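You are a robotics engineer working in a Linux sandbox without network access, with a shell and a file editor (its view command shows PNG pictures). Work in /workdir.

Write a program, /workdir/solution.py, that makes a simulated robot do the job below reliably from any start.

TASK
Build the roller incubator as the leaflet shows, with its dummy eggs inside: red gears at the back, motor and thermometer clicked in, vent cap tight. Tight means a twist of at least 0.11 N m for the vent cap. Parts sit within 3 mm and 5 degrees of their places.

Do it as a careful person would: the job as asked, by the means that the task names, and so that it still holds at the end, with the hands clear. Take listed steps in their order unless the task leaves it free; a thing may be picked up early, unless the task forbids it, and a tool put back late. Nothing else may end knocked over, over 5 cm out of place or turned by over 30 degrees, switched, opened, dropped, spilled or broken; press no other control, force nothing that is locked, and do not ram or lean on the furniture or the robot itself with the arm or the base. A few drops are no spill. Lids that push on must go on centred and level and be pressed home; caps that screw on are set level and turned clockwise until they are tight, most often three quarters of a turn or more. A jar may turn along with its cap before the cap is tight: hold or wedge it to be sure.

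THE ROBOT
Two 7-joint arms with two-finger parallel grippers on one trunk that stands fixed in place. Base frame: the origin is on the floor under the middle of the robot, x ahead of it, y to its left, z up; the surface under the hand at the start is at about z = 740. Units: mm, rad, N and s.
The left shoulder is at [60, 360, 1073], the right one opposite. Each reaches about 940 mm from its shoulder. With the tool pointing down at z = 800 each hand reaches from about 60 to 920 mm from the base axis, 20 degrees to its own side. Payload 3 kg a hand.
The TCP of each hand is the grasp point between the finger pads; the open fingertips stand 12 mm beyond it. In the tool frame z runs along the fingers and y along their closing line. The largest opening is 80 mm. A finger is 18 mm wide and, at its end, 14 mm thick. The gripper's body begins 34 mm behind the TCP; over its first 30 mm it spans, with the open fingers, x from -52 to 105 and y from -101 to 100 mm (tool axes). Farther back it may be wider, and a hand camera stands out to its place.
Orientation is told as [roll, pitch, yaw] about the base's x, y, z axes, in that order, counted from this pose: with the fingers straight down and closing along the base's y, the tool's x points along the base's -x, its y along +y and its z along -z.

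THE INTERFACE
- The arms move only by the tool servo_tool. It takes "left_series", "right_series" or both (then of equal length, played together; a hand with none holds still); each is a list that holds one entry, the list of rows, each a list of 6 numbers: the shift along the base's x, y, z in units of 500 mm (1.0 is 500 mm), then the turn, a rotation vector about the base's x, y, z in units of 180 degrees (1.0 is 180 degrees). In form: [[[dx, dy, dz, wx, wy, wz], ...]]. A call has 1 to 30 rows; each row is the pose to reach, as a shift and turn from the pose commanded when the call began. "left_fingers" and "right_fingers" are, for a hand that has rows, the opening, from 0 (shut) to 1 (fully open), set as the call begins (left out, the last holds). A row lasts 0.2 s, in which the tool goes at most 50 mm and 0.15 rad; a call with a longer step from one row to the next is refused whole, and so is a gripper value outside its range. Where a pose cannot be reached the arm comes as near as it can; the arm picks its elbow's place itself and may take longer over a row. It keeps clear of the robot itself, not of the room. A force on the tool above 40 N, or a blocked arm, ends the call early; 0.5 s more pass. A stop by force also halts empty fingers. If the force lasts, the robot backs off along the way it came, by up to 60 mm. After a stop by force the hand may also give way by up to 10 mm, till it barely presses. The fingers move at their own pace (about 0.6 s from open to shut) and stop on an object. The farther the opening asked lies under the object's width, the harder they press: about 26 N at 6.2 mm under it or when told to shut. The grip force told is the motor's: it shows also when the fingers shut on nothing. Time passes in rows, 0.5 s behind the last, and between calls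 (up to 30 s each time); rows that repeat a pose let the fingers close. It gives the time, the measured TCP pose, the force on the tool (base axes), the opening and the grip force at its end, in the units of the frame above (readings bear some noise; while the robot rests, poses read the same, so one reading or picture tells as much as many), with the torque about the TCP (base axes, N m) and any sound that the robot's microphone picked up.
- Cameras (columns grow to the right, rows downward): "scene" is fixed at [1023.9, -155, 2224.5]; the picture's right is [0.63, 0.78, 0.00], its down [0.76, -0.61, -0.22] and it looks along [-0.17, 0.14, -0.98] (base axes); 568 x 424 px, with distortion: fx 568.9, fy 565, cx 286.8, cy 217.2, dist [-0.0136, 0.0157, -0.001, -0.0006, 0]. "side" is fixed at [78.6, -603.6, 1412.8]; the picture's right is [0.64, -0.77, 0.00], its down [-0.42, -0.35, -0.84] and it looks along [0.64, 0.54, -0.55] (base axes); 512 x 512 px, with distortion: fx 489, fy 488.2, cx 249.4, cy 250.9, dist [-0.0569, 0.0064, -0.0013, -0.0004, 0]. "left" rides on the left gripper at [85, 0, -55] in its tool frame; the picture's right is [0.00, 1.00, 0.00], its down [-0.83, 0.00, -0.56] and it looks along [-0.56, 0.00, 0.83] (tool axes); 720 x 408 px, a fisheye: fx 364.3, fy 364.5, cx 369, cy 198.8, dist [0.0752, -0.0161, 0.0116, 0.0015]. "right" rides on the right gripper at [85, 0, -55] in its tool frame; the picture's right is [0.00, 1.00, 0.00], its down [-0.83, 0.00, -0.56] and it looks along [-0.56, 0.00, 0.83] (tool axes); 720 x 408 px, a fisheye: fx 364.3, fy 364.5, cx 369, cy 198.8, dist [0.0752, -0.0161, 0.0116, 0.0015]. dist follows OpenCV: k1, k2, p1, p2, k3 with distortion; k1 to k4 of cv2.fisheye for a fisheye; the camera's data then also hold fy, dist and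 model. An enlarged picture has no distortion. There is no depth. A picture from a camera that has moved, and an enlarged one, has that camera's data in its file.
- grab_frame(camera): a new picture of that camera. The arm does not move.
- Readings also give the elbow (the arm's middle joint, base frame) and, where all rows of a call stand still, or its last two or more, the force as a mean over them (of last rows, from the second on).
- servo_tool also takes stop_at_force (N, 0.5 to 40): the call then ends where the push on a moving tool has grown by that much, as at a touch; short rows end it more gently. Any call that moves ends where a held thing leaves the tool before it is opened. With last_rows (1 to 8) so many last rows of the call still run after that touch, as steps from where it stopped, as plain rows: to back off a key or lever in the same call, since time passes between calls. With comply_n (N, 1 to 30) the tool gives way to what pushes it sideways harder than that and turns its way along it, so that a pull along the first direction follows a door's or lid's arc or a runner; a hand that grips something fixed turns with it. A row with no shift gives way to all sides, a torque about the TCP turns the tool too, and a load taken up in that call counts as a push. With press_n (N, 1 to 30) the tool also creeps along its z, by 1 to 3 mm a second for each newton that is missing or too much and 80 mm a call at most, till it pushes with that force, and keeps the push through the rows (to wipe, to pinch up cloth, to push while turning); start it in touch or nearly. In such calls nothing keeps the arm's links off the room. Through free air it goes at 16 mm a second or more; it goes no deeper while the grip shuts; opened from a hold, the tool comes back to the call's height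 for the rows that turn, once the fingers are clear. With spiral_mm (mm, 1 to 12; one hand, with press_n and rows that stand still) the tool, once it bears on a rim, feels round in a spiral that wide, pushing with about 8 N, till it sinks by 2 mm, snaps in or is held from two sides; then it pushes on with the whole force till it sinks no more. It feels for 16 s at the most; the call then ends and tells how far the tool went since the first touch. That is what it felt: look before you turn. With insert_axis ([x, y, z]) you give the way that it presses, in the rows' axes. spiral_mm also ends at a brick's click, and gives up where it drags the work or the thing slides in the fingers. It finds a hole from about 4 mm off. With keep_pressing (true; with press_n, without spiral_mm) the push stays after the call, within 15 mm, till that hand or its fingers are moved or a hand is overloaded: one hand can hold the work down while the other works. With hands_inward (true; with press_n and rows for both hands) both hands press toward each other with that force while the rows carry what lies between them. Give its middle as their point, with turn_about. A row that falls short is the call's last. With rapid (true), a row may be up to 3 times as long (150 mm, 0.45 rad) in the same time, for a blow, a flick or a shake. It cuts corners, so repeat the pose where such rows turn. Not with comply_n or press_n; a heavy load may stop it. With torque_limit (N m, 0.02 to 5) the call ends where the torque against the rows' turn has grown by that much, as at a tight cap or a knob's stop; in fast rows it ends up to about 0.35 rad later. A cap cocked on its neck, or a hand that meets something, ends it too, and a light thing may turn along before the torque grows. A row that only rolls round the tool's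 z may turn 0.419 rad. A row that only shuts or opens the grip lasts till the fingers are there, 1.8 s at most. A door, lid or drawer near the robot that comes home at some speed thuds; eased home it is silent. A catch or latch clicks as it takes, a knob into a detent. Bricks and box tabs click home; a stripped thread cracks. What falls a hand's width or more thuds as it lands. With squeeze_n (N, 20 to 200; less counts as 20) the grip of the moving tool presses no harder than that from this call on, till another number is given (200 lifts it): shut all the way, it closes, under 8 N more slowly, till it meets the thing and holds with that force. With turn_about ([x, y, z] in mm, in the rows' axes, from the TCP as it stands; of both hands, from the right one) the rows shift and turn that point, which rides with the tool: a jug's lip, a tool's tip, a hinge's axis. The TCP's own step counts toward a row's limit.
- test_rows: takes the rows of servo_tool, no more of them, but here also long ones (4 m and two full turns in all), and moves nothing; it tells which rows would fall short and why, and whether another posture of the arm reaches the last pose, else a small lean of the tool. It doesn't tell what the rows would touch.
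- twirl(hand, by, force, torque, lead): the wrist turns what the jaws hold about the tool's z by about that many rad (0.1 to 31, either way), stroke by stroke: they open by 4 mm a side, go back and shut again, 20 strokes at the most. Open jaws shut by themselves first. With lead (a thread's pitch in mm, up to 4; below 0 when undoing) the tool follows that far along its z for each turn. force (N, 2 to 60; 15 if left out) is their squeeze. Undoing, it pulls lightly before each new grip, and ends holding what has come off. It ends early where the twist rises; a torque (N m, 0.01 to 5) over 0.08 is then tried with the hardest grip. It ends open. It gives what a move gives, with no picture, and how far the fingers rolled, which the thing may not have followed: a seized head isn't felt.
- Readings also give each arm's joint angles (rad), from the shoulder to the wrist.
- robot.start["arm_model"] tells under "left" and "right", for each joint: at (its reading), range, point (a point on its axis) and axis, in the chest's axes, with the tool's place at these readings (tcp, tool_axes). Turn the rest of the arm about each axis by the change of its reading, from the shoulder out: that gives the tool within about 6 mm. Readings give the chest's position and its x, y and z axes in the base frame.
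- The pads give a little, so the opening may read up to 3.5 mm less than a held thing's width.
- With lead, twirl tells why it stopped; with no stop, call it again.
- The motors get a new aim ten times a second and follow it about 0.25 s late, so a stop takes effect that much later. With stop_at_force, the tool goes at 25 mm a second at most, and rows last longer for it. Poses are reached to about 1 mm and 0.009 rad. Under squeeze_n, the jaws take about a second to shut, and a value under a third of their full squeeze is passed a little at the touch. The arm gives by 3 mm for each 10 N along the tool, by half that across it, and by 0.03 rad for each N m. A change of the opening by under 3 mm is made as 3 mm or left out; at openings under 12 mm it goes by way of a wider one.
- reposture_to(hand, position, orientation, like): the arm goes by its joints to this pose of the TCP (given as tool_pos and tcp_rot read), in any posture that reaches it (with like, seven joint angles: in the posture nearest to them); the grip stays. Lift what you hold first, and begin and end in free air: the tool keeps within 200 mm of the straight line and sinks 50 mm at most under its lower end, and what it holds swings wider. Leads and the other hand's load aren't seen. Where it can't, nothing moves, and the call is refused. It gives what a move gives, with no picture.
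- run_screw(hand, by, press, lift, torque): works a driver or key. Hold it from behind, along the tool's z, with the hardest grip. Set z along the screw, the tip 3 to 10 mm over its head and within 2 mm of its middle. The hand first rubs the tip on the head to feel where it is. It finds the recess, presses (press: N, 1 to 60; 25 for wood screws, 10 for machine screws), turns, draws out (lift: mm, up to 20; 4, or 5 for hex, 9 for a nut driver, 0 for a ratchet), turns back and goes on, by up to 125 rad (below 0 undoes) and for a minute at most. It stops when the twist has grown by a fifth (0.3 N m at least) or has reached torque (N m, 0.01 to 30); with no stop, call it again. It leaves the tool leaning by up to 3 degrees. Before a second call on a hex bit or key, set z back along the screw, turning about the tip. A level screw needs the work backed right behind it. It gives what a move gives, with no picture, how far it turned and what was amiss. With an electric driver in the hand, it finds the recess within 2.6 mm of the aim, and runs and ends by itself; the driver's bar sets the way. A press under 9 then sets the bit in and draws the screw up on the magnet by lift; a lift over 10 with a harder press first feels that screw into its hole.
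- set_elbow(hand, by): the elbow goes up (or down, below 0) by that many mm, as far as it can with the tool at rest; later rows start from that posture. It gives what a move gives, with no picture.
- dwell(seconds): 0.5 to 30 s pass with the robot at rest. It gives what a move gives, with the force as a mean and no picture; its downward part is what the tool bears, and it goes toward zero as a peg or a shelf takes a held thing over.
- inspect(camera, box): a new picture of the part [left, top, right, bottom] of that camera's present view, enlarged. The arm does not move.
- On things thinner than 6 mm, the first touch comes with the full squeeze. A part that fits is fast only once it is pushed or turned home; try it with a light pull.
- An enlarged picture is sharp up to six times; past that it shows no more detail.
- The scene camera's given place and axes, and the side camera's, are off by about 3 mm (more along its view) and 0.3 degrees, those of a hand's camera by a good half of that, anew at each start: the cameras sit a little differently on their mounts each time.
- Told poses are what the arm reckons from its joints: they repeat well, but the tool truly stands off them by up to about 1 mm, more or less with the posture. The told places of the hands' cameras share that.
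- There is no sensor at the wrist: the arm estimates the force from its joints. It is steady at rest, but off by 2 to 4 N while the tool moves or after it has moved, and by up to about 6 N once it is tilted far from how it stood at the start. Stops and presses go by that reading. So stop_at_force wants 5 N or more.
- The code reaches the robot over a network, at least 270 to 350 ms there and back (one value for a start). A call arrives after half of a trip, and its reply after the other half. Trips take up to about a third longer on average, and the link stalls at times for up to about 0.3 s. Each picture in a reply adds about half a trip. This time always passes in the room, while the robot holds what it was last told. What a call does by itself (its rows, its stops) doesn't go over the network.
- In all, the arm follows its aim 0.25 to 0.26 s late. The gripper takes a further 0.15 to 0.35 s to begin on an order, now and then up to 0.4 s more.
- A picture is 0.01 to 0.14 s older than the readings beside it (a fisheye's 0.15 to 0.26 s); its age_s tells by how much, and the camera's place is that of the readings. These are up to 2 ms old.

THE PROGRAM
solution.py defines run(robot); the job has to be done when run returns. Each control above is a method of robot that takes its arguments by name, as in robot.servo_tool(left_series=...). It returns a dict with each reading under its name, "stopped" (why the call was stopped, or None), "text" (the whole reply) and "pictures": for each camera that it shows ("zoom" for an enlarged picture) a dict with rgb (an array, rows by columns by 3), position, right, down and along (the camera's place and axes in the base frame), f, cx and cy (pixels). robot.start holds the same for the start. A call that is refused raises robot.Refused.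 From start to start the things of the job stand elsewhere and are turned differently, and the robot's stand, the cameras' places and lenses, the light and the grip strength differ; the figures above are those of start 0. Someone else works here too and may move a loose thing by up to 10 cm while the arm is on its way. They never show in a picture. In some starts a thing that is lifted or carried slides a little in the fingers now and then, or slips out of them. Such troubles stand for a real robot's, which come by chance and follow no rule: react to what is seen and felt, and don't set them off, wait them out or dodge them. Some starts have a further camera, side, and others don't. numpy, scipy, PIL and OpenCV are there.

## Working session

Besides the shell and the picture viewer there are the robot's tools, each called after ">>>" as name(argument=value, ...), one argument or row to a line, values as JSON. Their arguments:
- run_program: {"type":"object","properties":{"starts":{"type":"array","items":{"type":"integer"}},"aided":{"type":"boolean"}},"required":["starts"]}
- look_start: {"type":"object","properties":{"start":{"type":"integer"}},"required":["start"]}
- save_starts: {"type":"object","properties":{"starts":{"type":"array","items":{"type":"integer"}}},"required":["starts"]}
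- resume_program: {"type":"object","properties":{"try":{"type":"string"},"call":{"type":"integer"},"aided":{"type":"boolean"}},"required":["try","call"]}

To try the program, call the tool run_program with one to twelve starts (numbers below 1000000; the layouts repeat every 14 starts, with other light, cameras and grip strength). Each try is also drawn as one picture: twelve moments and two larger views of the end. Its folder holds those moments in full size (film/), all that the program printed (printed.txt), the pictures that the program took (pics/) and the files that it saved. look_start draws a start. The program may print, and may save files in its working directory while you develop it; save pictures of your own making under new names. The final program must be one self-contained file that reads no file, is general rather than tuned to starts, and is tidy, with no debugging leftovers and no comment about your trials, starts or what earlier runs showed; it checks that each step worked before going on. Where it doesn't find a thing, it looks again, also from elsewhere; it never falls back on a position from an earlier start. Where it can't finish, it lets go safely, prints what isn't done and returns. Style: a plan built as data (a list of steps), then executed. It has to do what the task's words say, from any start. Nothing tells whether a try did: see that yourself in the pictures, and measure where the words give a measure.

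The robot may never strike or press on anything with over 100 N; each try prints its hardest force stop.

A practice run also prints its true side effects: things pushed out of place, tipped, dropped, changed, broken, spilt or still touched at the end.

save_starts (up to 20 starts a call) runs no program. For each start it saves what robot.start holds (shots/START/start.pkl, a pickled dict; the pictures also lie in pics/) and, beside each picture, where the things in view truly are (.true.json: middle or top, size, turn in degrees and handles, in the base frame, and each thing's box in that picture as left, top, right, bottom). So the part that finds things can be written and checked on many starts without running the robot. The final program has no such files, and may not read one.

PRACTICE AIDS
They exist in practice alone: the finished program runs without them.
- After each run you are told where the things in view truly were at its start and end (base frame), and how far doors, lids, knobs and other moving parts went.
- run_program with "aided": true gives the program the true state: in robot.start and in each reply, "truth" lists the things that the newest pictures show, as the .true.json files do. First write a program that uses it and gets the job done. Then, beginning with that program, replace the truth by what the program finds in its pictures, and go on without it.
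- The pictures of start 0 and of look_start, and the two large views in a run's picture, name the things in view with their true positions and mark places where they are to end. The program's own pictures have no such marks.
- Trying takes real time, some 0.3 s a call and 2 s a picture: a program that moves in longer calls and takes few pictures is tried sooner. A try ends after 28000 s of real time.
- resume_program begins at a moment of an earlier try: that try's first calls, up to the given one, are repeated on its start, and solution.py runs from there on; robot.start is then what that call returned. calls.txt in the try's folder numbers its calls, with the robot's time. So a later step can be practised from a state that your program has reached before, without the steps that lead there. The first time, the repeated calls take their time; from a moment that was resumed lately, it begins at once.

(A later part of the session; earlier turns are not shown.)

```bash
cd /workdir && cat src/f_plan.py dev/wrap.py dev/tr.py dev/mk.sh dev/build.sh dev/show.py dev/dry.py
```

```text
# ---------------------------------------------------------------- room to move, and routes

MAP_LOW, MAP_HIGH = np.array([300, -780]), np.array([1150, 820])
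TALL = TABLE + 280
STEEPEST = 62 * DEG
HAND = np.vstack([s.skin(12) for s in (
    box("white", 42, 202, (-50, -34)), box("white", 60, 202, (-100, -50)), box("black", (-52, -27), 34, (-84, -44)),
    box("white", (30, 87), 26, (-95, -70)), Solid("box", "black", pose((91.5, 0, -64.5), Y * -34 * DEG), (13, 13, 12)),
    tube("white", 88, (-140, -105)))])

# How far each finger opens beyond the thing, how much room it wants beside it (mm), and what that costs.
OPENINGS = ((10, 6, 0.0), (5, 3, 0.4), (2.5, 2, 1.2), (1.7, 1, 2.5))

Hop = namedtuple("Hop", "cost arm grip pick pick_play put put_play last")
Drag = namedtuple("Drag", "cost arm tool way")


class Thing:
    def __init__(self, kind, T):
        self.kind, self.T, self.hold, self.done, self.drawn = kind, T, None, False, None

    @property
    def body(self):
        return self.kind.solids, self.T

    def patch(self):
        """The corner cell and the heights of this thing on the map."""
        if self.drawn is None or self.drawn[0] is not self.T:
            points = apply(self.T, skin(self.kind, 10))
            low = np.maximum(np.floor(points.min(0)[:2]) - 2, MAP_LOW)
            heights = top_view(*self.body, grid(low, points.max(0) + 2, 1.0))[0]
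            self.drawn = self.T, (low - MAP_LOW).astype(int), heights.astype(np.float32)
        return self.drawn[1:]


def finger_points(width, play=0.0):
    """Points on the fingers in the tool's frame, as they sweep from this width outward by `play`."""
    rings = ((12, 9, 14), (3, 9, 14), (-6, 9, 14), (-12, 10.5, 18), (-18, 10.5, 22), (-24, 10.5, 26), (-34, 10.5, 26))
    return np.array([(x, s * (width / 2 + y), z) for z, half, thick in rings for s in (-1, 1)
                     for x in (-half, 0, half) for y in np.linspace(0, thick + play, 4)])


def spread_over(poses, points):
    """These points of a frame, at each of the poses."""
    return points @ poses[:, :3, :3].transpose(0, 2, 1) + poses[:, None, :3, 3]


def cells(points):
    index = np.clip(np.round(points[..., :2] - MAP_LOW), 0, MAP_HIGH - MAP_LOW - 1).astype(int)
    return index[..., 0], index[..., 1]


def ground_map(pictures, things):
    """The map without the things: the table top, nan in the open air round it, and rising where it is hidden.

    Furniture beside the table may mirror its colour, so only the nearer side edge is trusted, on both sides of the base.
    """
    floor, votes = grid(MAP_LOW, MAP_HIGH, 5.0, TABLE), 0
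    for picture in pictures:
        uv = picture.project(floor)
        votes = votes + picture.shows(uv) * np.where(likeness("table", picture.sample(uv, picture.tint)) > 0.5, 1.5, -1)
    known = np.uint8(Relief(np.full(MAP_HIGH - MAP_LOW, TABLE, np.float32), things).height > TABLE)[::5, ::5]
    top = cv2.morphologyEx(np.uint8(votes > 0) | known, cv2.MORPH_OPEN, np.ones((3, 3)))
    labels = cv2.connectedComponents(top)[1]
    top = labels == np.bincount(labels[top > 0]).argmax()
    base = (things[0].T[1, 3] - MAP_LOW[1]) / 5
    half = np.abs(np.median([np.flatnonzero(row)[[0, -1]] for row in top if row.any()], 0) - base).min()
    right, left = int(base - half), int(base + half)
    behind = np.arange(len(top))[:, None] >= np.median(top.argmax(0)[right:left]) + 1
    hidden = np.uint8(behind & ~top & (cv2.dilate(known, np.ones((15, 15))) == 0))
    labels = cv2.connectedComponents(cv2.morphologyEx(hidden, cv2.MORPH_OPEN, np.ones((3, 3))))[1]
    hidden = np.isin(labels, labels[-1][labels[-1] > 0])
    ground = np.where(behind, np.minimum(TABLE + hidden * (10 + 20 * np.cumsum(hidden, 0, dtype=int)), TALL), np.nan)
    outside = np.maximum(right - np.arange(top.shape[1]), np.arange(top.shape[1]) - left)
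    ground[:, outside > -3], ground[:, outside > 10] = np.nan, TALL
    return np.kron(ground, np.ones((5, 5))).astype(np.float32)


class Relief:
    """How high things stand over each square millimetre."""

    def __init__(self, ground, things):
        self.height, self.grown = np.nan_to_num(ground, nan=TABLE), {}
        for thing in things:
            (i, j), patch = thing.patch()
            part = self.height[i:i + patch.shape[0], j:j + patch.shape[1]]
            np.maximum(part, patch[:part.shape[0], :part.shape[1]], out=part)
        self.room = cv2.distanceTransform(np.uint8((self.height <= TABLE) & ~np.isnan(ground)), cv2.DIST_L2, 5)

    def above(self, points, margin):
        """How far these points lie above all that stands within `margin` beside them."""
        if margin not in self.grown:
            shape = cv2.MORPH_ELLIPSE if margin < 8 else cv2.MORPH_RECT
            self.grown[margin] = cv2.dilate(self.height, cv2.getStructuringElement(shape, (2 * margin + 1,) * 2))
        return points[..., 2] - self.grown[margin][cells(points)]

    def clearance(self, poses, points, margin):
        """For each pose, the least of `above` over these points of its frame."""
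        return np.concatenate([self.above(spread_over(poses[i:i + 500], points), margin).min(1)
                               for i in range(0, len(poses) + 1, 500)])

    def effort(self, arm, tools):
        """The cost of each tool pose; inf where the arm can't reach it or more than its fingers would touch."""
        cost, angles, elbow, wrist = arm.postures(tools)
        links = np.stack([tools[:, :3, 3] - HAND_LENGTH * tools[:, :3, 2], wrist, (2 * wrist + elbow) / 3], 1)
        cost[self.above(links, 45).min(1) < 75] = np.inf
        fit = np.flatnonzero(np.isfinite(cost))
        cost[fit] += np.where(self.clearance(tools[fit], HAND, 5) > 3, 0, np.inf)
        fit = np.flatnonzero(np.isfinite(cost))
        cost[fit] += 0.8 * (self.clearance(tools[fit], HAND, 14) < 5)
        return cost + 0.1 * np.abs(angles[:, 6]) + 3 * (1 + tools[:, 2, 2])

    def holds(self, arms, kind, places):
        """By place, arm and grip: the cost of holding the thing there, its best turn, and the fingers' play."""
        tools = np.array(places)[:, None, None] @ np.array(kind.turns) @ np.array([g.T for g in kind.grips])[:, None]
        widths = np.broadcast_to(np.array([g.width for g in kind.grips])[:, None], tools.shape[:3])
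        upright = (np.abs(tools[..., 2, 1]) < 0.4) & (tools[..., 2, 2] < -math.cos(STEEPEST))
        fingers, play = np.full(tools.shape[:3], np.inf), np.zeros(tools.shape[:3])
        for width in np.unique(widths):
            left = upright & (widths == width)
            for extra, margin, cost in OPENINGS[::-1]:
                extra = min(extra, (OPEN - width) / 2)
                left[left] = self.clearance(tools[left], finger_points(width, extra), margin) > 1
                fingers[left], play[left] = cost + 8 * np.abs(tools[left][:, 2, 1]), extra
        costs, free = np.stack([fingers] * len(arms), 1), np.isfinite(fingers)
        for k, arm in enumerate(arms):
            costs[:, k][free] += np.concatenate([self.effort(arm, tools[free][i:i + 4000]) for i in range(0, free.sum() + 1, 4000)])
        turn = costs.argmin(-1)
        return costs.min(-1), turn, np.take_along_axis(play[:, None], turn[..., None], -1)[..., 0]

    def stations(self, arms, kind, count=8):
        """Places on the bare table where a thing can be put down to be gripped anew."""
        spots = grid(MAP_LOW, MAP_HIGH, 20.0, TABLE).reshape(-1, 3)
        far = np.sort([np.linalg.norm((spots - arm.shoulder)[:, :2], axis=1) for arm in arms], 0)
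        room = self.room[cells(spots)]
        worth = np.minimum(room, 90) - np.maximum(far[0] - 720, 0) / 2 + 15 * (far[1] < 780)
        worth[room < kind.solids[0].half[:2].min() + 20] = -np.inf
        places, points = [], skin(kind, 10)
        for _ in range(count):
            spot = spots[worth.argmax()]
            worth[np.linalg.norm(spots - spot, axis=1) < 90] = -np.inf
            for rest in kind.rests[:2]:
                places += [pose(spot, Z * yaw * DEG) @ rest for yaw in range(0, kind.sweep(rest), 15)]
        return [T for T in places if self.room[cells(apply(T, points))].min() > 10]

    def route(self, arms, kind, start, goals, stations=(), straight=False):
        """The first hop of the cheapest way from start to one of the goals by way of any stations, or None.

        With `straight`, the hand has to arrive along the thing's own axis.
        """
        places = [start, *goals, *stations]
        costs, turn, play = self.holds(arms, kind, places)
        to_go = np.array([np.inf] + [0] * len(goals) + [np.inf] * len(stations))
        if straight:
            costs[to_go == 0] += [np.inf if g.T[2, 2] > -0.999 else 0 for g in kind.grips]
        for _ in range(4):
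            onward = costs[1:] + to_go[1:, None, None]
            total = costs + onward.min(0) + [g.cost + 3 for g in kind.grips]
            to_go = np.minimum(to_go, total.min((1, 2)))
        if not np.isfinite(to_go[0]):
            return None
        a, g = np.unravel_index(total[0].argmin(), total[0].shape)
        end = 1 + onward[:, a, g].argmin()
        return Hop(to_go[0], arms[a], kind.grips[g], kind.turns[turn[0, a, g]], play[0, a, g],
                   places[end] @ kind.turns[turn[end, a, g]], play[end, a, g], end <= len(goals))

    def can_hold(self, arms, kind, T):
        return bool(np.isfinite(self.holds(arms, kind, [T])[0]).any())

    def drag(self, arms, kind, T):
        """How to slide a thing, with shut fingertips on its top, to where it can be gripped; or None."""
        points = apply(T, skin(kind, 6))
        room = min(self.room[cells(points)].min() - 1.5, 3)
        ways = [apply(pose(turn=Z * a * DEG), X * far) for a in range(0, 360, 15) for far in (20, 40, 70, 100, 140)]
        ways = [way for way in ways if room > 0 and self.room[cells(points + np.linspace(0, way, 15)[:, None])].min() >= room]
        if not ways:
            return None
        ease = self.holds(arms, kind, [shifted(T, way) for way in ways])[0].min((1, 2)) + np.linalg.norm(ways, axis=1) / 40
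        local = skin(kind, 6)
        lattice = np.stack(np.meshgrid(*np.linspace(local.min(0) + 2.7, local.max(0) - 2.7, 5).T), -1).reshape(-1, 3)
        spots = np.unique(np.round(apply(T, lattice) * [1, 1, 0], 1), axis=0)
        heights = top_view(kind.solids, T, spots[:, None] + 2 * np.array([0 * X, X, -X, Y, -Y]))[0]
        spots[:, 2] = heights[:, 0]
        spots = spots[(heights.min(1) > heights.max(1) - 1) & (heights[:, 0] > TABLE)]
        tips = [tool_pose((0, 0, 0), yaw * DEG, lean * DEG) @ pose((9 * np.sign(lean), 0, -12))
                for yaw in range(0, 360, 20) for lean in (0, -10, 10, -20, 20, -30, 30, -40, 40)]
        tools = np.array([shifted(tip, spot) for spot in spots for tip in tips]).reshape(-1, 4, 4)
        spots, own = np.repeat(spots, len(tips), 0), Relief(np.full_like(self.height, TABLE), [Thing(kind, T)])
        free = (own.clearance(tools, finger_points(0), 1) > -1) & (self.clearance(tools, finger_points(0), 3) > 2)
        best = None
        for arm in arms:
            fit = np.flatnonzero(free)[np.isfinite(own.effort(arm, tools[free]) + self.effort(arm, tools[free]))]
            lever = (spots[fit] - points.mean(0)) * [1, 1, 0]
            for k in np.argsort(ease)[:min(12, np.isfinite(ease).sum()) if len(fit) else 0]:
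                ahead = spots[fit] + unit(ways[k]) * (spots[fit, 2:] - TABLE) * 0.45
                cost = ease[k] + np.abs(lever @ np.cross(Z, unit(ways[k]))) / 8 + np.linalg.norm(lever, axis=1) / 30
                cost[np.isinf(top_view(kind.solids, T, ahead)[0])] = np.inf
                for share in (0, 0.5, 1):
                    moved = pose(ways[k] * share) @ tools[fit]
                    cost += self.effort(arm, moved) / 2 + np.where(self.clearance(moved, finger_points(0), 3) > 2, 0, np.inf)
                if cost.min() < (best.cost if best else np.inf):
                    best = Drag(cost.min(), arm, tools[fit[cost.argmin()]], ways[k])
        return best


import pickle, time, traceback, os
np.set_printoptions(precision=1, suppress=True, linewidth=200)
KINDS = {k.name: k for k in (POT, PAN, MOTOR, ROLLER, BAR, EGG, COVER, THERMOMETER, CAP, BASE, RACK, CRADLE, STAND)}
RESUME = None
import builtins
LOG = []
def print(*what):
    LOG.append(' '.join(str(w) for w in what)); open('log.txt', 'w').write('\n'.join(LOG) + '\n')
class Counting:
    def __init__(self, robot):
        self.robot, self.start, self.Refused, self.n, self.looks, self.h = robot, robot.start, robot.Refused, 0, {}, None
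    def __getattr__(self, name):
        def call(**k):
            self.n += 1
            r = getattr(self.robot, name)(**k)
            for line in r['text'].split('\n'):
                if not line.startswith(('left', 'right', 'chest', 'time', 'stop', 'fingers rolled', 'strokes')) and name != 'grab_frame' and line.strip(): print(f'      #{self.n} {name}:', line[:200])
            if r.get('stopped') and 'as much as was asked' not in r['stopped']: print(f'      #{self.n} {name} stopped:', r['stopped'].split(';')[0][:200], [np.array(r[a + '_tool_pos']) for a in ('left', 'right')])
            if name == 'grab_frame' and self.h:
                self.truth = r.get('truth')
                self.looks[self.n] = dict(hand=k['camera'], state=state(self.h), truth=r.get('truth'))
            return r
        return call
def state(h):
    return dict(things=[(t.kind.name, t.T, dict(done=t.done, held=t.hold.T if t.hold else None)) for t in h.things], mounts=[a.mount for a in h.arms],
                readings={k: v for k, v in h.readings.items() if k not in ('pictures', 'truth', 'text')})
def restore(h, d):
    h.readings.update(d['readings']); h.things = []
    for n, T, v in d['things']:
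        h.things.append(Thing(KINDS[n], T)); vars(h.things[-1]).update(v)
    for a, m in zip(h.arms, d['mounts']): a.mount = m
    if 'ground' in d: h.ground = np.kron(d['ground'], np.ones((5, 5), np.float32))
def note(*what):
    if what[0].strip() == 'truth':
        t = what[1]; P = apply(t.T, skin(t.kind, 3)); L = apply(inv(t.T), P); c = apply(t.T, (L.min(0) + L.max(0)) / 2)
        O = [o for o in C.truth or () if t.kind.name.split()[-1] == o['name'].split()[-1]]
        if not O: return
        o = min(O, key=lambda o: np.linalg.norm(c - o['centre'])); what = ('   TRUE-est', o['centre'] - c, 'yaw', o['yaw'], 'tilt', o.get('tilt'))
    print(f'{C.n:4d}', *what)
def run(robot):
    global C
    C = Counting(robot); first = -2; t0 = time.time()
    if RESUME:
        d = pickle.load(open(RESUME, 'rb')); C.start = dict(d['readings']); C.n = d['n']; first = d['next']
    h = C.h = Handler(C)
    if RESUME: restore(h, d)
    try:
        for k in range(first, len(PLAN)):
            pickle.dump(dict(state(h), ground=h.ground[::5, ::5], n=C.n, next=k), open(f'state{k}.pkl', 'wb'))
            print(f'== {k} call {C.n} t={h.readings["time"]:.0f} real={time.time()-t0:.0f}')
            h.survey() if k == -2 else h.fetch_early(PLAN) if k == -1 else h.fit(PLAN[k])
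        for a in h.arms: h.park(a)
        print('ALL DONE', C.n, round(h.readings['time']), round(time.time() - t0))
    except Exception:
        print(traceback.format_exc(limit=-3)); print('FAILED', k, C.n, repr(__import__('sys').exc_info()[1])[:150])
    builtins.print('\n'.join(l[:110] for l in LOG if 'Trying' in l)[-500:]); builtins.print(LOG[-1])
    pickle.dump(C.looks, open('looks.pkl', 'wb'))
import json,pickle,glob,time,sys
exec(''.join(open(f).read() for f in sorted(glob.glob('/workdir/src/*.py'))))
np.set_printoptions(precision=2,suppress=True,linewidth=200)
def true_things(t):
    out=[]
    for o in t:
        c=np.array(o['centre'],float); y=o['yaw']*DEG; n=o['name']; tl=o.get('tilt',0); g=np.r_[c[:2],TABLE]
        if 'pan' in n: out.append((PAN,pose(g,Z*(y+math.pi/2))))
        if 'pot' in n: out.append((POT,pose(g)))
        if 'bar' in n: out.append((BAR,pose(g,Z*(y+math.pi/2))))
        if 'dummy' in n: out.append((EGG,pose(c,Z*(y+math.pi/2))))
        if 'roller' in n and 'rack' not in n: out.append((ROLLER,pose(c,Z*(y+math.pi/2))))
        if 'cover' in n: out.append((COVER,pose(g,Z*(y+math.pi/2))))
        if 'motor' in n: out.append((MOTOR,pose(g,Z*(y+math.pi/2))@lying(17,X*90*DEG,24)))
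        if 'vent cap' in n: out.append((CAP,pose(g)))
        if 'stem' in n and tl>170: out.append((THERMOMETER,pose(g)@THERMOMETER.rests[0]))
        if 'stand' in n: out.append((STAND,pose(g)))
    return out
def truth(s):
    seen={}
    for f in glob.glob(f'/workdir/shots/{s%14}/pics/*.true.json')+glob.glob(f'/workdir/shots/{s%14+14}/pics/*.true.json'):
        t=json.load(open(f)); t=t if isinstance(t,list) else t['things']
        for o in t: seen[(o['name'],tuple(np.round(np.array(o['centre'])/4)))]=o
    out=[]
    for o in seen.values():
        if not any(q['name']==o['name'] and np.linalg.norm(np.subtract(q['centre'],o['centre']))<8 for q in out): out.append(o)
    return out
def survey(s):
    d=pickle.load(open(f'/workdir/shots/{s}/start.pkl','rb')); arms=[Arm(None,d,h) for h in('left','right')]; P=[]
    for q in pickle.load(open(f'/workdir/runs/010_start{s}/survey.pkl','rb')):
        p=Picture(q,[(finger_shadow(q['width']),q['tool'])]); p.tool=q['tool']; p.arm=arms[q['hand']=='right']; p.tag=q['tag']; P.append(p)
    return arms,P
def draw(p,bodies,k=2,step=2,cols=((255,0,255),(0,255,255),(0,255,0))):
    im=cv2.resize(p.rgb[:,:,::-1],None,fx=k,fy=k,interpolation=cv2.INTER_CUBIC)
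    for i,(S,T) in enumerate(bodies):
        e=outline(p,S,T,step,[b for b in bodies if b[1] is not T])
        for u,v in p.project(apply(T,e.points)): cv2.circle(im,(int(((u+.5)*k-.5)*16),int(((v+.5)*k-.5)*16)),12,cols[0],-1,cv2.LINE_AA,4)
    return im
BASE_Y={9:-5,11:-5,3:95,7:95,8:145}
def true_world(s):
    t=truth(s); W=[Thing(BASE,pose((763,BASE_Y.get(s%14,45),TABLE)))]+[Thing(k,T) for k,T in true_things(t)]
    for o in t:
        if 'stem' in o['name'] and o['tilt']<170:
            W.append(Thing(THERMOMETER,pose((*o['centre'][:2],o['centre'][2]-16),Z*{0:1.95,1:-1.05}[s%14])@lying(16,X*90*DEG,-7.5)))
    for part,holder in((ROLLER,RACK),(EGG,CRADLE)):
        Q=[w for w in W if w.kind is part]; c=np.array([w.T[:3,3] for w in Q]); d=c[c[:,1].argmax()]-c[c[:,1].argmin()]
        H=pose((*c.mean(0)[:2],TABLE),Z*math.atan2(-d[0],d[1])); W.append(Thing(holder,H))
        for i,w in enumerate(sorted(Q,key=lambda w:w.T[1,3])): w.T=H@holder.seats[i][1]@HALF_TURN[part is ROLLER and i==1]
    return W
def true_ground(s):
    import os
    if os.path.exists(f'/workdir/runs/010_start{s}'):
        arms,P=survey(s); return ground_map(P,true_world(s))
    g=np.full(MAP_HIGH-MAP_LOW,TALL,np.float32); y=BASE_Y.get(s%14,45)+780
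    g[:,y-675:y+690]=np.nan; g[255:,y-610:y+625]=TABLE; g[670:,y-190:y+240]=np.minimum(TALL,TABLE+30+4*np.arange(180))[:,None]
    return g
GOALS=[(POT,(-45,-92,40)),(PAN,(-8,26,40)),(MOTOR,(45,-92,40))]+[(ROLLER,(0,y,78)) for y in SLOTS]+[(BAR,(68,26,85)),(BAR,(-68,26,85))]+[(EGG,p) for p in((-30.5,70,99.8),(24.3,26,99.8),(-30.5,-18,99.8))]+[(COVER,(0,0,40)),(THERMOMETER,(0,-92,138)),(CAP,(0,92,134))]
def why(R,arms,kind,T,tag='',limit=14):
    tools=(T@np.array(kind.turns)@np.array([g.T for g in kind.grips])[:,None]); out=[]
    for gi,g in enumerate(kind.grips):
        for t in tools[gi]:
            if abs(t[2,1])>0.2 or t[2,2]>-math.cos(STEEPEST): continue
            f=R.clearance(t[None],finger_points(g.width,2.5),2)[0]; h=R.clearance(t[None],HAND,5)[0]
            for a in arms:
                c,q,el,wr=a.postures(t[None]); L=R.above(np.array([t[:3,3]-207*t[:3,2],wr[0],(2*wr[0]+el[0])/3]),45).min()-75
                d=np.linalg.norm(wr[0]-a.shoulder)
                out.append((int(f<=1)+int(h<=3)+int(L<0)+int(not np.isfinite(c[0])),d,f"{a.name[0]} g{gi} at{g.T[:3,3].round()} lean{math.copysign(math.acos(min(1,-t[2,2])),-t[2,0])/DEG:.0f} yaw{a.lean_and_yaw(t)[1]/DEG:.0f} fing{f:.1f} hand{h:.1f} link{L:.0f} ik{c[0]:.1f} d{d:.0f} q7 {q[0,6]:.1f}"))
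    print(tag,kind.name,T[:3,3]); [print('   ',o[2]) for o in sorted(out,key=lambda o:o[0]+max(o[1]-712,0)/30)[:limit]]
def setup(s,done=0):
    d=pickle.load(open(f'/workdir/shots/{s}/start.pkl','rb')); arms=[Arm(None,d,h) for h in('left','right')]
    W=true_world(s)
    for kind,p in GOALS[:done]:
        w=[w for w in W if w.kind is kind and not w.done][0]; w.T=W[0].T@pose(p); w.done=True
    return arms,W,true_ground(s)
KINDS = {k.name: k for k in (POT, PAN, MOTOR, ROLLER, BAR, EGG, COVER, THERMOMETER, CAP, BASE, RACK, CRADLE, STAND)}
_looks={}
def shot(run,n):
    "picture of call n of a run, with the things as believed then"
    run=glob.glob(f'/workdir/runs/{run}*')[0]
    if run not in _looks: _looks[run]=pickle.load(open(run+'/looks.pkl','rb'))
    L=_looks[run][n]; d=L['state']; arms=[Arm(None,d['readings'],h) for h in('left','right')]
    for a,m in zip(arms,d['mounts']): a.mount=m
    a=arms[L['hand']=='right']; F=sorted((f[:-4] for f in glob.glob(run+'/pics/*.png') if '/000_' not in f),key=lambda f:int(f.split('/')[-1].split('_')[0])); f=F[len(F)-len(_looks[run])+list(_looks[run]).index(n)]
    data=json.load(open(f+'.json')); data['rgb']=cv2.imread(f+'.png')[:,:,::-1]
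    p=Picture(data,[(finger_shadow(a.width),a.T)]); p.tool,p.arm=a.T,a; p.T=a.camera(p,a.mount); W=[]
    for k,T,v in d['things']: W.append(Thing(KINDS[k],T)); vars(W[-1]).update(v)
    p.truth=L.get('truth'); return p,W
def run_survey(run):
    "a run's survey pictures, calibrated, and the base's pose"
    shot(run,min(pickle.load(open(glob.glob(f'/workdir/runs/{run}*')[0]+'/looks.pkl','rb')))); L=_looks[glob.glob(f'/workdir/runs/{run}*')[0]]
    ns=[n for n in L if not L[n]['state']['things']]; P=[shot(run,n)[0] for n in ns]
    arms=[Arm(None,L[ns[0]]['state']['readings'],h) for h in('left','right')]
    for p in P: p.arm=arms[p.arm.name=='right']
    base=calibrate(arms,P,sightings(P[:4],BASE,SEARCH_LOW,SEARCH_HIGH,count=2)[0].T)
    return arms,P,base.T
def mapim(h):
    im=cv2.applyColorMap(np.uint8(np.clip((np.nan_to_num(h,nan=TABLE)-TABLE)/280,0,1)**.5*255),cv2.COLORMAP_TURBO); im[np.isnan(h)]=255
    return np.ascontiguousarray(im[::-2,::-2])
def load_state(f):
    d=pickle.load(open(f,'rb')); h=Handler.__new__(Handler); h.readings=d['readings']; h.robot=None
    h.arms=[Arm(None,h.readings,n) for n in('left','right')]; h.things=[]
    for n,T,v in d['things']: h.things.append(Thing(KINDS[n],T)); h.things[-1].done=v['done']
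    h.ground=np.kron(d['ground'],np.ones((5,5),np.float32)); return h
#!/bin/bash
# mk.sh [state.pkl]: development build, optionally resuming from a saved state
cd /workdir; cat src/*.py dev/wrap.py > solution.py
if [ -n "$1" ]; then sed -i "s#^RESUME = None#RESUME = '/workdir/$1'#" solution.py; python3 -c "import pickle;print('call',pickle.load(open('$1','rb'))['n'])"; fi
python3 -m py_compile solution.py
#!/bin/bash
# build.sh [extra files]: solution.py from src/*.py plus extras
cd /workdir; cat src/*.py "$@" > solution.py; python3 -m py_compile solution.py && wc -l solution.py
exec(open('/workdir/dev/tr.py').read())
# show.py run cols zoom n1 n2 ... (n with r suffix: raw)
run,cols,k=sys.argv[1],int(sys.argv[2]),float(sys.argv[3]); ims=[]
for n in sys.argv[4:]:
    p,W=shot(run,int(n.strip('r'))); B=[(w.kind.solids,p.tool@w.held if getattr(w,'held',None) is not None else w.T) for w in W]
    im=draw(p,[] if 'r' in n else B,k,3); cv2.putText(im,n,(4,20),0,0.7,(0,255,255),2); ims.append(im)
while len(ims)%cols: ims.append(ims[0]*0)
cv2.imwrite('/tmp/s.png',np.vstack([np.hstack(ims[i:i+cols]) for i in range(0,len(ims),cols)]))
exec(open('/workdir/dev/tr.py').read())
def note(*w):
    global line
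    line+=' | '+' '.join(str(x).split()[-1][:3] if i<len(w)-1 else x for i,x in enumerate(w))
class Dry(Handler):
    def __init__(s,k): s.arms,s.things,s.ground=setup(k)
    def pick(s,t,h): return True
    def put(s,t,h,step=None): t.T=h.put; t.done=bool(step)
    def slide(s,t,d): t.T=shifted(t.T,d.way)
for s in map(int,sys.argv[1:]):
    line=f'{s}:'; t0=time.time(); h=Dry(s); h.fetch_early(PLAN)
    for st in PLAN:
        try: h.fit(st)
        except Trouble as e:
            line+=f' | FAIL {st.kind.name}'; t=[t for t in h.of(st.kind) if not t.done][0]; t.T=h.goal(st)[1]; t.done=True
    import re
    line=re.sub(r' w[\d.]+| \[[0-8]\]|\.(?=[ \]])','',line); line=re.sub(r'([lr])(-?\d+)>\2\b',r'\1\2',line); line=re.sub(r' via \[[^\]]*\]',' via',line)
    print(line,f'{time.time()-t0:.0f}s',flush=True)
```

```bash
cd /workdir && cat runs/014_start0/log.txt; cat runs/014_start5/log.txt | cut -c1-220
```

```text
== -2 call 0 t=0 real=0
Traceback (most recent call last):
  File "solution.py", line 1519, in call
    r = getattr(self.robot, name)(**k)
Refused: it found no way there; nothing moved

During handling of the above exception, another exception occurred:

Traceback (most recent call last):
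  File "solution.py", line 1178, in glide
    arm.go(*corners, target, opening=opening)
    ~~~~~~^^^^^^^^^^^^^^^^^^^^^^^^^^^^^^^^^^^
  File "solution.py", line 482, in go
    self.reposture(pose(np.maximum(target[:3, 3], [0, -1e3, self.T[2, 3]]), target[:3, :3]))
    ~~~~~~~~~~~~~~^^^^^^^^^^^^^^^^^^^^^^^^^^^^^^^^^^^^^^^^^^^^^^^^^^^^^^^^^^^^^^^^^^^^^^^^^^
  File "solution.py", line 497, in reposture
    raise Trouble(f"the {self.name} arm can't change its posture: {refusal}")
<run_path>.Trouble: the right arm can't change its posture: it found no way there; nothing moved

FAILED -2 12 Trouble("the right arm can't change its posture: it found no way there; nothing moved")
== -2 call 0 t=0 real=0
  23 base 0.66 [763.   45.  740.1]
  23 incubator cover [(0.75, array([964., 448.])), (0.38, array([ 755., -253.]))]
  23 roller rack [(0.78, array([ 835., -232.])), (0.08, array([965., 463.]))]
  23 egg cradle [(0.78, array([ 703., -230.])), (0.6, array([ 703., -243.]))]
  23 water pan [(0.78, array([762., 544.])), (0.59, array([759., 525.]))]
  23 wick pot [(0.78, array([ 664., -394.])), (0.38, array([ 662., -376.]))]
  23 vent cap [(0.83, array([676., 228.])), (0.37, array([785., 268.]))]
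  23 keeper bar [(0.84, array([586.,  30.])), (0.83, array([608., 222.]))]
  23 keeper bar [(0.83, array([608., 222.])), (0.67, array([608., 255.]))]
  23 turning motor [(0.81, array([ 758., -449.])), (0.64, array([ 781., -429.]))]
  23 thermometer stand [(0.81, array([683., 322.])), (0.37, array([783., 276.]))]
  23 stem thermometer [(0.86, array([786., 270.])), (0.59, array([784., 269.]))]
== -1 call 23 t=60 real=205
  23 early incubator cover DRAG l20 [-39.  10.]
  25   sees incubator cover 0.62 [-0.8  0.4 -0. ] 0.3
  28   touch [-0.4 -0.2  0.3] [ 0.3  1.3 -1.2]
  29   slid [-38.6  10.4   0. ] [1.5 0.5 3.7]
  34   sees incubator cover 0.63 [ 0.2 -0.3 -0. ] 0.2
== 0 call 34 t=109 real=240
  34 wick pot r0>0 w38 [3]
  37   sees wick pot 0.77 [ 0.3  0.1 -0. ] 0.0
  41   grip False [ 0.1 -0.  -0.3] 36.5 38 [1.5 0.7 2.4]
  45   in hand 108 0.47 [0.  0.  0.3] 0.0
  45    TRUE-est [-1.   0.2  0.3] yaw 11.0 tilt 0
  45   site 0.51 [ 0.4 -0.2  0.1]
  47   set True [ 0.2  0.5 -0.8] [0.3 0.3 2.7] 36.5
  52   left True 0.71 [-0.4  0.5 -0.2] [-0.1  0.4  0. ]
  52    TRUE-est [ 0.   1.  -0.1] yaw 11.0 tilt 0
== 1 call 52 t=142 real=270
  52 water pan l30>30 w43 [6]
  55   sees water pan 0.72 [ 1.1 -0.6  0. ] 1.1
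  59   grip False [ 0.3 -0.2  0.8] 43.2 43 [ 0.7  2.1 -1.1]
  64   in hand 238 0.35 [2.8 0.  4.9] 0.0
  64    TRUE-est [-0.7  0.4  0.2] yaw -90.0 tilt 0
  64   site 0.54 [ 0.   0.3 -0.2]
  66   set True [ 0.2 -1.  -0.4] [ 1.   1.5 -0.4] 42.9
  71   left True 0.73 [-1.4  0.   0.4] [ 0.1 -0.3  0. ]
  71    TRUE-est [-1.   0.  -0.6] yaw -90.0 tilt 0
== 2 call 71 t=178 real=300
  71 turning motor r0>0 w44 [9] via [ 630. -362.]
  74   sees turning motor 0.72 [ 1.1  0.3 -0. ] 1.3
  78   grip False [-0.1  0.1 -0.9] 44.1 44 [-0.2  0.4  2.5]
  82   in hand 61 0.66 [0. 0. 0.] 0.0
  82    TRUE-est [-0.7  2.4 -0.2] yaw -16.0 tilt 90
  84   set True [-0.1 -0.4  0.4] [-0.4  0.7  2.5] 44.1
  89   sees turning motor 0.71 [-0.5 -0.4 -0. ] 0.6
  89 turning motor r-55>35 w44 [6]
  91   sees turning motor 0.77 [ 0.2  0.6 -0. ] 0.6
  95   grip False [-0.4  0.1  0.4] 44.1 44 [-0.9 -2.6  5. ]
 101   in hand 100 0.7 [0. 0. 0.] -4.4
 101    TRUE-est [-0.1  1.3 -0.9] yaw -90.0 tilt 0
 101   site 0.44 [-0.4 -0.7  0.3]
 103   set True [-0.1 -0.1  9. ] [-1.2 -1.9  1.6] 44.1
      #104 servo_tool: the right tool went since the first touch: [0.0, -1.4, -2.4]
      #104 servo_tool: heard: snap
      #104 servo_tool stopped: stopped in row 3 (right hand): it sank and bears again, or is held from two sides [array([ 480.4,  400.1, 1100.2]), array([807.8, -59.5, 815.7])]
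 104   press [ 0.2 -1.3 -0.5] [ 2.5 -0.5  0.1] [-2.2 -0.8  2.9]
 109   left True 0.71 [ 0.1  0.4 -0.5] [ 0.1 -0.3 -1.6]
 109    TRUE-est [ 0.   0.  -0.2] yaw -90.0 tilt 0
== 3 call 109 t=257 real=376
 109 egg roller r10>10 w24 [5]
 111   sees egg roller 0.68 [ 0.4 -0.8 -0. ] 0.0
 115   grip False [-0.6 -0.5  0.2] 22.9 24 [0.  0.4 2.2]
 120   in hand 84 0.49 [0.1 0.  0.3] 0.0
 120    TRUE-est [-0.3  1.2  0. ] yaw -89.0 tilt 90
 120   site 0.5 [ 0.4 -0.6  0.1]
 122   set True [ 0.5  0.  -0.8] [0.5 0.1 1.9] 22.9
 127   left True 0.75 [ 0.2  0.3 -0. ] [-0.   0.4 -0.1]
 127    TRUE-est [ 1.   0.  -0.2] yaw -90.0 tilt 90
== 4 call 127 t=290 real=405
 127 egg roller r10>10 w24 [7]
 129   sees egg roller 0.74 [ 0.6 -0.6 -0. ] 0.2
 133   grip False [0.1 0.5 0.6] 22.9 24 [0.9 0.8 0.8]
 138   in hand 71 0.39 [0. 0. 0.] 0.0
 138    TRUE-est [ 0.1  1.  -0.2] yaw -90.0 tilt 90
 138   site 0.48 [ 0.4 -0.3  0.2]
 140   set False [-0.1  0.  -0.3] [-1.6 -0.2  5.4] 22.9
 145   left True 0.74 [-0.3  0.4 -0.1] [-0.   0.6 -0.1]
 145    TRUE-est [ 0.   1.  -0.1] yaw -90.0 tilt 90
== 5 call 145 t=325 real=435
 145 egg roller r14>10 w24 [8]
 147   sees egg roller 0.74 [ 0.6 -1.  -0. ] 0.0
 151   grip False [-0.1 -0.   0.2] 22.9 24 [ 0.  -0.2  1.5]
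 155   in hand 93 0.39 [0.1 0.  0.7] 0.0
 155    TRUE-est [-0.9  0.8  2.8] yaw -91.0 tilt 88
 155   site 0.57 [ 0.8 -0.4  0.1]
 157   set True [ 0.4 -0.  -0.6] [-0.7 -0.4  2. ] 22.9
 162   left True 0.72 [-0.5  0.2 -0. ] [ 0.   0.5 -0.1]
 162    TRUE-est [ 0.   0.  -0.1] yaw -90.0 tilt 90
== 6 call 162 t=355 real=462
 162 egg roller r0>0 w24 [9] via [ 620. -120.]
 164   sees egg roller 0.77 [ 0.3 -0.1 -0. ] 0.3
 168   grip False [-0.   0.9  0.2] 22.9 24 [ 0.9 -1.2  0.7]
 173   in hand 105 0.36 [ 0.   0.  -0.3] 0.0
 173    TRUE-est [ 0.8  0.7 -0.4] yaw -15.0 tilt 90
 175   set True [-0.7  0.4  0.3] [0.9 0.4 0.6] 22.9
 180   sees egg roller 0.74 [-0.3  0.9  0. ] 0.1
 180 egg roller l0>0 w24 [5]
 184   sees egg roller 0.75 [ 0.4  0.1 -0. ] 0.3
 188   grip False [ 0.2 -0.   0.7] 22.6 24 [0.  0.9 1. ]
 193   in hand 194 0.6 [0. 0. 0.] 0.4
 193    TRUE-est [0.3 0.  0.1] yaw 90.0 tilt 90
 193   site 0.35 [-0.   0.5 -0.1]
 195   set True [ 0.4 -0.6 -0.1] [ 0.  -0.4  1.5] 22.6
 200   left True 0.74 [ 0.6 -0.4 -0.1] [0.  0.4 0.1]
 200    TRUE-est [ 1.   0.  -0.1] yaw 90.0 tilt 90
== 7 call 200 t=436 real=536
 200 keeper bar l-30>-30 w13 [5]
 203   sees keeper bar 0.86 [-0.1  0.3 -0. ] 0.1
 207   grip False [ 0.3 -0.7  0.2] 12.2 13 [ 0.8  1.1 -0.3]
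 211   in hand 108 0.86 [0. 0. 0.] 0.0
 211    TRUE-est [-0.  -1.3  0.2] yaw 90.0 tilt 0
 211   site 0.37 [-0.3  0.4 -0. ]
 213   set False [ 0.4 -0.2 -0. ] [0.9 1.7 4.8] 12.2
 218   left True 0.7 [-0.3 -0.5 -0. ] [-0.1  0.   0.3]
 218    TRUE-est [ 0.   0.  -0.2] yaw 90.0 tilt 0
== 8 call 218 t=468 real=568
 218 keeper bar l10>10 w13 [5]
 221   sees keeper bar 0.87 [-0.   0.3 -0. ] 0.0
 225   grip False [-0.4  0.5  0.1] 12.5 13 [-1.   0.3  0.3]
 229   in hand 59 0.64 [0. 0. 0.] 0.0
 229    TRUE-est [-0.3 -0.7  0.2] yaw 91.0 tilt 1
 229   site 0.28 [-0.   0.4 -0. ]
 231   set True [ 0.6  0.9 -0.1] [-0.1  1.   0.4] 12.5
 236   left True 0.72 [ 0.5  1.  -0.1] [ 0.2  0.  -0.1]
 236    TRUE-est [ 1.   0.  -0.1] yaw 90.0 tilt 0
== 9 call 236 t=502 real=603
 236 dummy egg r-30>-30 w38 [6]
 239   sees dummy egg 0.82 [ 0.6 -0.1 -0. ] 0.5
 243   grip False [-0.  -0.3  0.1] 36.5 38 [-0.3 -0.1  3.6]
 249   in hand 40 0.68 [0. 0. 0.] 0.0
 249    TRUE-est [0.3 0.4 0.3] yaw 90.0 tilt 90
 249   site 0.18 [-1.2 -0.5  0. ]
 251   set False [ 0.6 -0.6 -0.4] [-2.8 -2.2  4.4] 36.5
 256   left True 0.74 [ 1.  -0.6 -0. ] [-0.  -0.  -0.2]
 256    TRUE-est [ 1.7  0.  -1. ] yaw 90.0 tilt 90
== 10 call 256 t=546 real=645
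 256 dummy egg r20>20 w38 [5]
 259   sees dummy egg 0.83 [-0.1 -0.2  0. ] 1.2
 263   grip False [ 0.4 -0.  -0.6] 36.5 38 [-0.8 -0.9  1.7]
 268   in hand 53 0.52 [0. 0. 0.] 0.0
 268    TRUE-est [ 0.   0.8 -0.9] yaw -90.0 tilt 90
 268   site 0.27 [ 0.4 -0.1  0.1]
 270   set False [-0.2 -0.2 -0.1] [-1.6 -1.2  4.2] 36.5
 275   left True 0.73 [-0.4 -0.1 -0. ] [-0.  -0.  -0.5]
 275    TRUE-est [-0.5  0.  -0.9] yaw -91.0 tilt 90
== 11 call 275 t=585 real=681
 275 dummy egg r10>10 w40.7 [5]
 277   sees dummy egg 0.77 [-0.1 -0.3 -0. ] 1.9
 281   grip False [ 0.2  0.6 -0.1] 39.4 40.7 [-0.5  0.4  2.1]
 285   in hand 52 0.56 [0. 0. 0.] 0.0
 285    TRUE-est [-0.8  0.3  0.3] yaw -90.0 tilt 90
 285   site 0.38 [ 0.3 -0.   0.1]
 287   set False [ 0.  -0.2 -0.7] [ 0.4 -1.1  5.2] 39.1
 292   left True 0.74 [-0.7 -0.6 -0. ] [ 0.  -0.  -0.3]
 292    TRUE-est [ 0.5  0.  -0.9] yaw -90.0 tilt 90
== 12 call 292 t=613 real=708
 292 incubator cover l-40>-40 w16 [9] via [760. 440.]
 296   sees incubator cover 0.78 [ 1.7 -0.7 -0. ] 0.3
 300   grip False [-0.4 -0.5 -0.3] 15.9 16 [-1.9  1.2  1.1]
 304   in hand 225 0.75 [-0.2  0.   0.3] 0.0
 304    TRUE-est [-0.4  0.4  0.3] yaw 180.0 tilt 0
 306   set True [-0.5  0.2 -0.2] [-2.6  0.7 -1.3] 15.9
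 311   sees incubator cover 0.81 [-0.5  0.9 -0. ] 0.3
 311 incubator cover l0>0 w16 [3]
 313   sees incubator cover 0.71 [-0.1 -0.2 -0. ] 0.1
 317   grip False [ 0.1 -0.1  0.3] 15.9 16 [-1.6  0.5  1.4]
 322   in hand 235 0.78 [ 0.   0.  -0.3] 0.0
 322    TRUE-est [-0.  -0.2  0.1] yaw -90.0 tilt 0
 322   site 0.0 [0. 0. 0.]
 324   set True [0.3 0.2 0.3] [-0.1  0.5 -2. ] 15.9
 329   left True 0.71 [-0.2  0.1 -0.2] [-0.   0.5  0.3]
 329    TRUE-est [ 0.   0.  -0.1] yaw -90.0 tilt 0
== 13 call 329 t=682 real=777
 329 stem thermometer l-60>30 w5 [11] via [658. 546.]
 332   sees stem thermometer 0.91 [-0.6  0.1  0. ] 0.0
 336   grip False [-0.1 -0.6  0.3] 3.8 5 [ 3.5  2.5 -0.7]
 341    TRUE-est [0.2 0.4 1.1] yaw -165.0 tilt 88
 343   set True [ 0.3 -0.1 -1.4] [ 1.3  0.6 -0.2] 3.8
 348   sees stem thermometer 0.71 [ 1.6  0.2 -0. ] 0.3
 348 stem thermometer l-50>40 w32 [5]
 350   sees stem thermometer 0.65 [-0.2 -0.8  0. ] 0.5
 354   grip False [-0.  -0.  -0.2] 30.4 32 [-3.3  0.7  3.6]
 359   in hand 97 0.58 [1.3 0.  1.5] 0.0
 359    TRUE-est [-0.8 -0.2  0.6] yaw -114.0 tilt 3
 359   site 0.64 [-0.1  1.9  0.2]
 361   set True [-0.  -0.9  9.7] [-1.9  0.8 -1.9] 30.4
      #362 servo_tool: the left tool went since the first touch: [1.0, 0.1, -10.5]
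      #362 servo_tool: heard: snap
      #362 servo_tool stopped: stopped in row 3 (left hand): it sank and bears again, or is held from two sides [array([760. , -46. , 888.6]), array([ 479.8, -399.9, 1099.7])]
 362   press [ 0.9 -0.9 -0.8] [-0.2 -2.  -0.5] [-4.9  1.5  0.3]
 367   left True 0.82 [ 0.8 -0.  -0.3] [-0.1  0.3  0. ]
 367    TRUE-est [1.  1.  0.3] yaw -116.0 tilt 1
== 14 call 367 t=764 real=864
 367 vent cap l0>0 w32.5 [4]
 369   sees vent cap 0.79 [ 0.1  0.5 -0. ] 0.0
 373   grip False [-0.3 -0.4  0. ] 31.9 32.5 [-0.8  2.   1. ]
 377   in hand 75 0.44 [0.  0.  3.7] 0.0
 377    TRUE-est [ 0.2 -0.5 -0.2] yaw -161.0 tilt 0
 377   site 0.58 [ 1.  -0.9  0.1]
 379   set True [0.6 0.2 9.1] [-1.4 -0.4  0.5] 31.6
 381   in hand 75 0.44 [0.  0.  3.7] 0.0
 381    TRUE-est [ 0.4 -0.3 -0.1] yaw -161.0 tilt 0
 381   site 0.54 [0.3 0.8 0.1]
 383   set True [-0.6  0.2  6.7] [-0.2  0.4  0.4] 31.6
 384   twirl [-0.2  0.5  1.6] [-0.2 -0.3  0. ] 12.008 {'stopped': None, 'time': 834.8, 'fingers rolled': 12.008, 'strokes': 5}
      #385 twirl stopped: the twist at the wrist rose to the torque asked for [array([763.2, 137.8, 889. ]), array([ 479.9, -399.9, 1099.6])]
 385   twirl [-0.2  0.1 -0.4] [-0.1 -0.2 -0. ] 6.493 {'stopped': 'the twist at the wrist rose to the torque asked for', 'time': 873.2, 'fingers rolled': 6.493, 'strokes': 4}
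 390   left True 0.58 [-0.8 -0.2 -0.1] [-0.5  0.3 -0. ]
 390    TRUE-est [ 0.   0.  -0.6] yaw -155.0 tilt 0
ALL DONE 392 887 994
```

```bash
cd /workdir && cat runs/014_start0/calls.txt | cut -c1-260; ls runs/014_start0; ls runs/014_start0/film
```

```text
1 2.5 s servo_tool
2 5.2 s servo_tool
3 5.5 s grab_frame
4 8.5 s servo_tool
5 8.8 s grab_frame
6 11.5 s servo_tool
7 14.2 s servo_tool
8 14.5 s grab_frame
9 17.0 s servo_tool
10 17.3 s grab_frame
11 23.5 s servo_tool
calls.txt
film
film.png
log.txt
looks.pkl
pics
printed.txt
solution.py
state-2.pkl
00_0s.png
01_0s.png
02_5s.png
03_5s.png
04_12s.png
05_12s.png
06_17s.png
07_17s.png
08_24s.png
09_24s.png
10_24s.png
11_24s.png
```

```bash
cd /workdir && grep -v "TRUE-est\|in hand\|site" runs/014_start3/log.txt | sed -n '/== 12/,$p' | cut -c1-200; echo; sed -n '/== 14/,$p' runs/014_start3/log.txt | cut -c1-220; sed -n '/== 14/,$p' runs/014_start11/log.txt | cut -c1-220
```

```text
== 12 call 295 t=600 real=687
 295 incubator cover l40>40 w70 [11] via [760. 580.]
 298   sees incubator cover 0.69 [ 3.5  0.1 -0. ] 0.1
Trying again, as the fingers met something on their way to the incubator cover.
 309 find incubator cover 0.65 [952.9 483.9 740. ] [-0.  0.  1.]
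 309 incubator cover DRAG l40 [-70.   0.]
 311   sees incubator cover 0.71 [-1.7  1.3  0. ] 1.2
 314   touch [ 0.4  1.  -0.6] [ 0.1 -0.9  4.2]
 315   slid [-70.   0.   0.] [ 2.2 -0.5  8.6]
 320   sees incubator cover 0.68 [ 3.2 -2.1 -0. ] 0.7
 320 incubator cover l-20>-20 w70 [7]
 323   sees incubator cover 0.67 [-3.4 -0.   0. ] 0.1
 327   grip False [ 0.3 -0.   1. ] 69.8 70 [-1.9 -1.1  0.4]
 334   set True [-0.6 -0.6  5.6] [-1.8  0.5 -4.1] 69.8
 338   set True [-0.4 -0.9  3.7] [-0.7  2.  -3.4] 69.8
 342   set True [0.4 0.6 5.2] [-1.5 -0.9 -4. ] 69.8
 346   set True [ 0.1 -1.1  4.1] [-0.4 -0.8 -3.2] 69.8
 350   set True [ 0.  -1.4  5.2] [-1.   0.4 -2.9] 69.8
 354   set True [ 0.5 -0.2  3. ] [-1.2  0.9 -2.9] 69.8
 358   set True [-1.  -1.2  1.9] [-1.7  0.4 -3.2] 69.8
 363   left True 0.66 [-1.6 -0.3  0.1] [ 0.2  0.1 -0.2]
== 13 call 363 t=725 real=819
 363 stem thermometer l-60>30 w5 [11] via [657. 506.]
 366   sees stem thermometer 0.9 [-0.9  0.2  0. ] 0.0
 370   grip False [-0.1 -0.1  0.3] 4.3 5 [ 2.  -1.3  1.9]
 377   set True [-0.  -0.1 -0.8] [-0.5  0.4  1.8] 4.3
 382   sees stem thermometer 0.72 [ 0.  -1.2 -0. ] 1.2
 382 stem thermometer l-50>40 w32 [5]
 384   sees stem thermometer 0.71 [-0.  -0.5 -0. ] 1.8
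 388   grip False [-0.3  0.1  0. ] 30.4 32 [-0.8  0.5  1.5]
 395   set True [-0.  -0.5 16.4] [-1.  -1.3 -0.2] 30.4
 399   set True [ 0.3 -0.8 16.5] [-1.8 -1.2  0.8] 30.4
 403   set True [ 0.5 -0.4 15.7] [-1.  -1.6 -2.1] 30.4
 407   set True [ 0.2 -0.1 14.9] [ 0.  -0.8 -1.8] 30.4
 411   set True [-0.  -1.2 12.7] [-0.8 -0.6 -1. ] 30.4
      #412 servo_tool: the left tool went since the first touch: [-0.5, -2.0, -12.9]
      #412 servo_tool: heard: snap
      #412 servo_tool stopped: stopped in row 3 (left hand): it sank and bears again, or is held from two sides [array([758.8,   1.6, 887.6]), array([ 479.7, -399.7, 1099.8])]
 412   press [-0.3 -3.  -0.8] [ 1.3 -2.6 -0.3] [-1.5  0.2  1.9]
 417   left True 0.81 [ 0.5 -2.3 -0.2] [-0.   0.3  0. ]
== 14 call 417 t=833 real=942
 417 vent cap l0>0 w32.5 [4]
 419   sees vent cap 0.81 [ 0.3 -1.  -0. ] 0.0
 423   grip False [-0.4  0.3  0.7] 32.0 32.5 [-0.3 -1.8  0.6]
 429   set True [ 0.7 -0.4  8.7] [-0.4  0.8  1.4] 32.0
      #430 twirl stopped: the grip shut on nothing [array([764.6, 187.6, 908.5]), array([ 479.8, -399.6, 1099.7])]
 430   twirl [ 0.3 -1.  22.1] [0.2 0.2 0. ] 6.807 {'stopped': 'the grip shut on nothing', 'time': 891.8, 'fingers rolled': 6.807, 'strokes': 3}
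 435   left True 0.43 [3.3 1.3 0. ] [-0.  -0.1 -0. ]
ALL DONE 436 901 1009

== 14 call 417 t=833 real=942
 417 vent cap l0>0 w32.5 [4]
 419   sees vent cap 0.81 [ 0.3 -1.  -0. ] 0.0
 423   grip False [-0.4  0.3  0.7] 32.0 32.5 [-0.3 -1.8  0.6]
 427   in hand 77 0.58 [0.  0.  0.3] 0.0
 427    TRUE-est [-0.6 -0.1  0.7] yaw 18.0 tilt 0
 427   site 0.61 [ 1.5  1.4 -0.1]
 429   set True [ 0.7 -0.4  8.7] [-0.4  0.8  1.4] 32.0
      #430 twirl stopped: the grip shut on nothing [array([764.6, 187.6, 908.5]), array([ 479.8, -399.6, 1099.7])]
 430   twirl [ 0.3 -1.  22.1] [0.2 0.2 0. ] 6.807 {'stopped': 'the grip shut on nothing', 'time': 891.8, 'fingers rolled': 6.807, 'strokes': 3}
 435   left True 0.43 [3.3 1.3 0. ] [-0.  -0.1 -0. ]
 435    TRUE-est [9.7 8.9 5.5] yaw -4.0 tilt 25
ALL DONE 436 901 1009
== 14 call 402 t=842 real=961
 402 vent cap l30>30 w32.5 [9] via [760. 460.]
 405   sees vent cap 0.66 [-0.3  1.  -0. ] 0.0
 409   grip False [0.2 0.6 0.1] 31.7 32.5 [-0.9  0.4 -0.8]
 414   in hand 77 0.78 [0. 0. 0.] 0.0
 414    TRUE-est [-0.3 -0.6 -0.4] yaw 153.0 tilt 0
 416   set True [ 1.3  0.  -0.1] [-0.3  1.1  0.3] 31.7
 421   sees vent cap 0.75 [ 1.6 -0.2 -0. ] 0.0
 421 vent cap l0>0 w32.5 [3]
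 423   sees vent cap 0.78 [ 0.2  0.3 -0. ] 0.0
 427   grip False [-0.2  0.1  0.4] 32.0 32.5 [-1.1  0.8  1.5]
 432   in hand 72 0.59 [0. 0. 0.] 0.0
 432    TRUE-est [-0.6 -0.3  0.1] yaw 121.0 tilt 0
 432   site 0.57 [0.6 0.2 0.1]
 434   set True [0.5 0.2 6.6] [-0.1  1.5 -0.9] 32.0
 435   twirl [0.2 0.  1.4] [ 0.2 -0.1  0.1] 12.008 {'stopped': None, 'time': 942.2, 'fingers rolled': 12.008, 'strokes': 5}
      #436 twirl stopped: the twist at the wrist rose to the torque asked for [array([763.4,  88.5, 884.1]), array([ 479.9, -400. , 1100.4])]
 436   twirl [-0.1  0.7 -1.8] [ 0.1 -0.1  0.1] 6.493 {'stopped': 'the twist at the wrist rose to the torque asked for', 'time': 982.2, 'fingers rolled': 6.493, 'strokes': 4}
 441   left True 0.65 [-0.9  0.3 -0. ] [-0.3  0.3  0. ]
 441    TRUE-est [-0.  -0.5 -0.4] yaw 126.0 tilt 0
ALL DONE 443 995 1115
```

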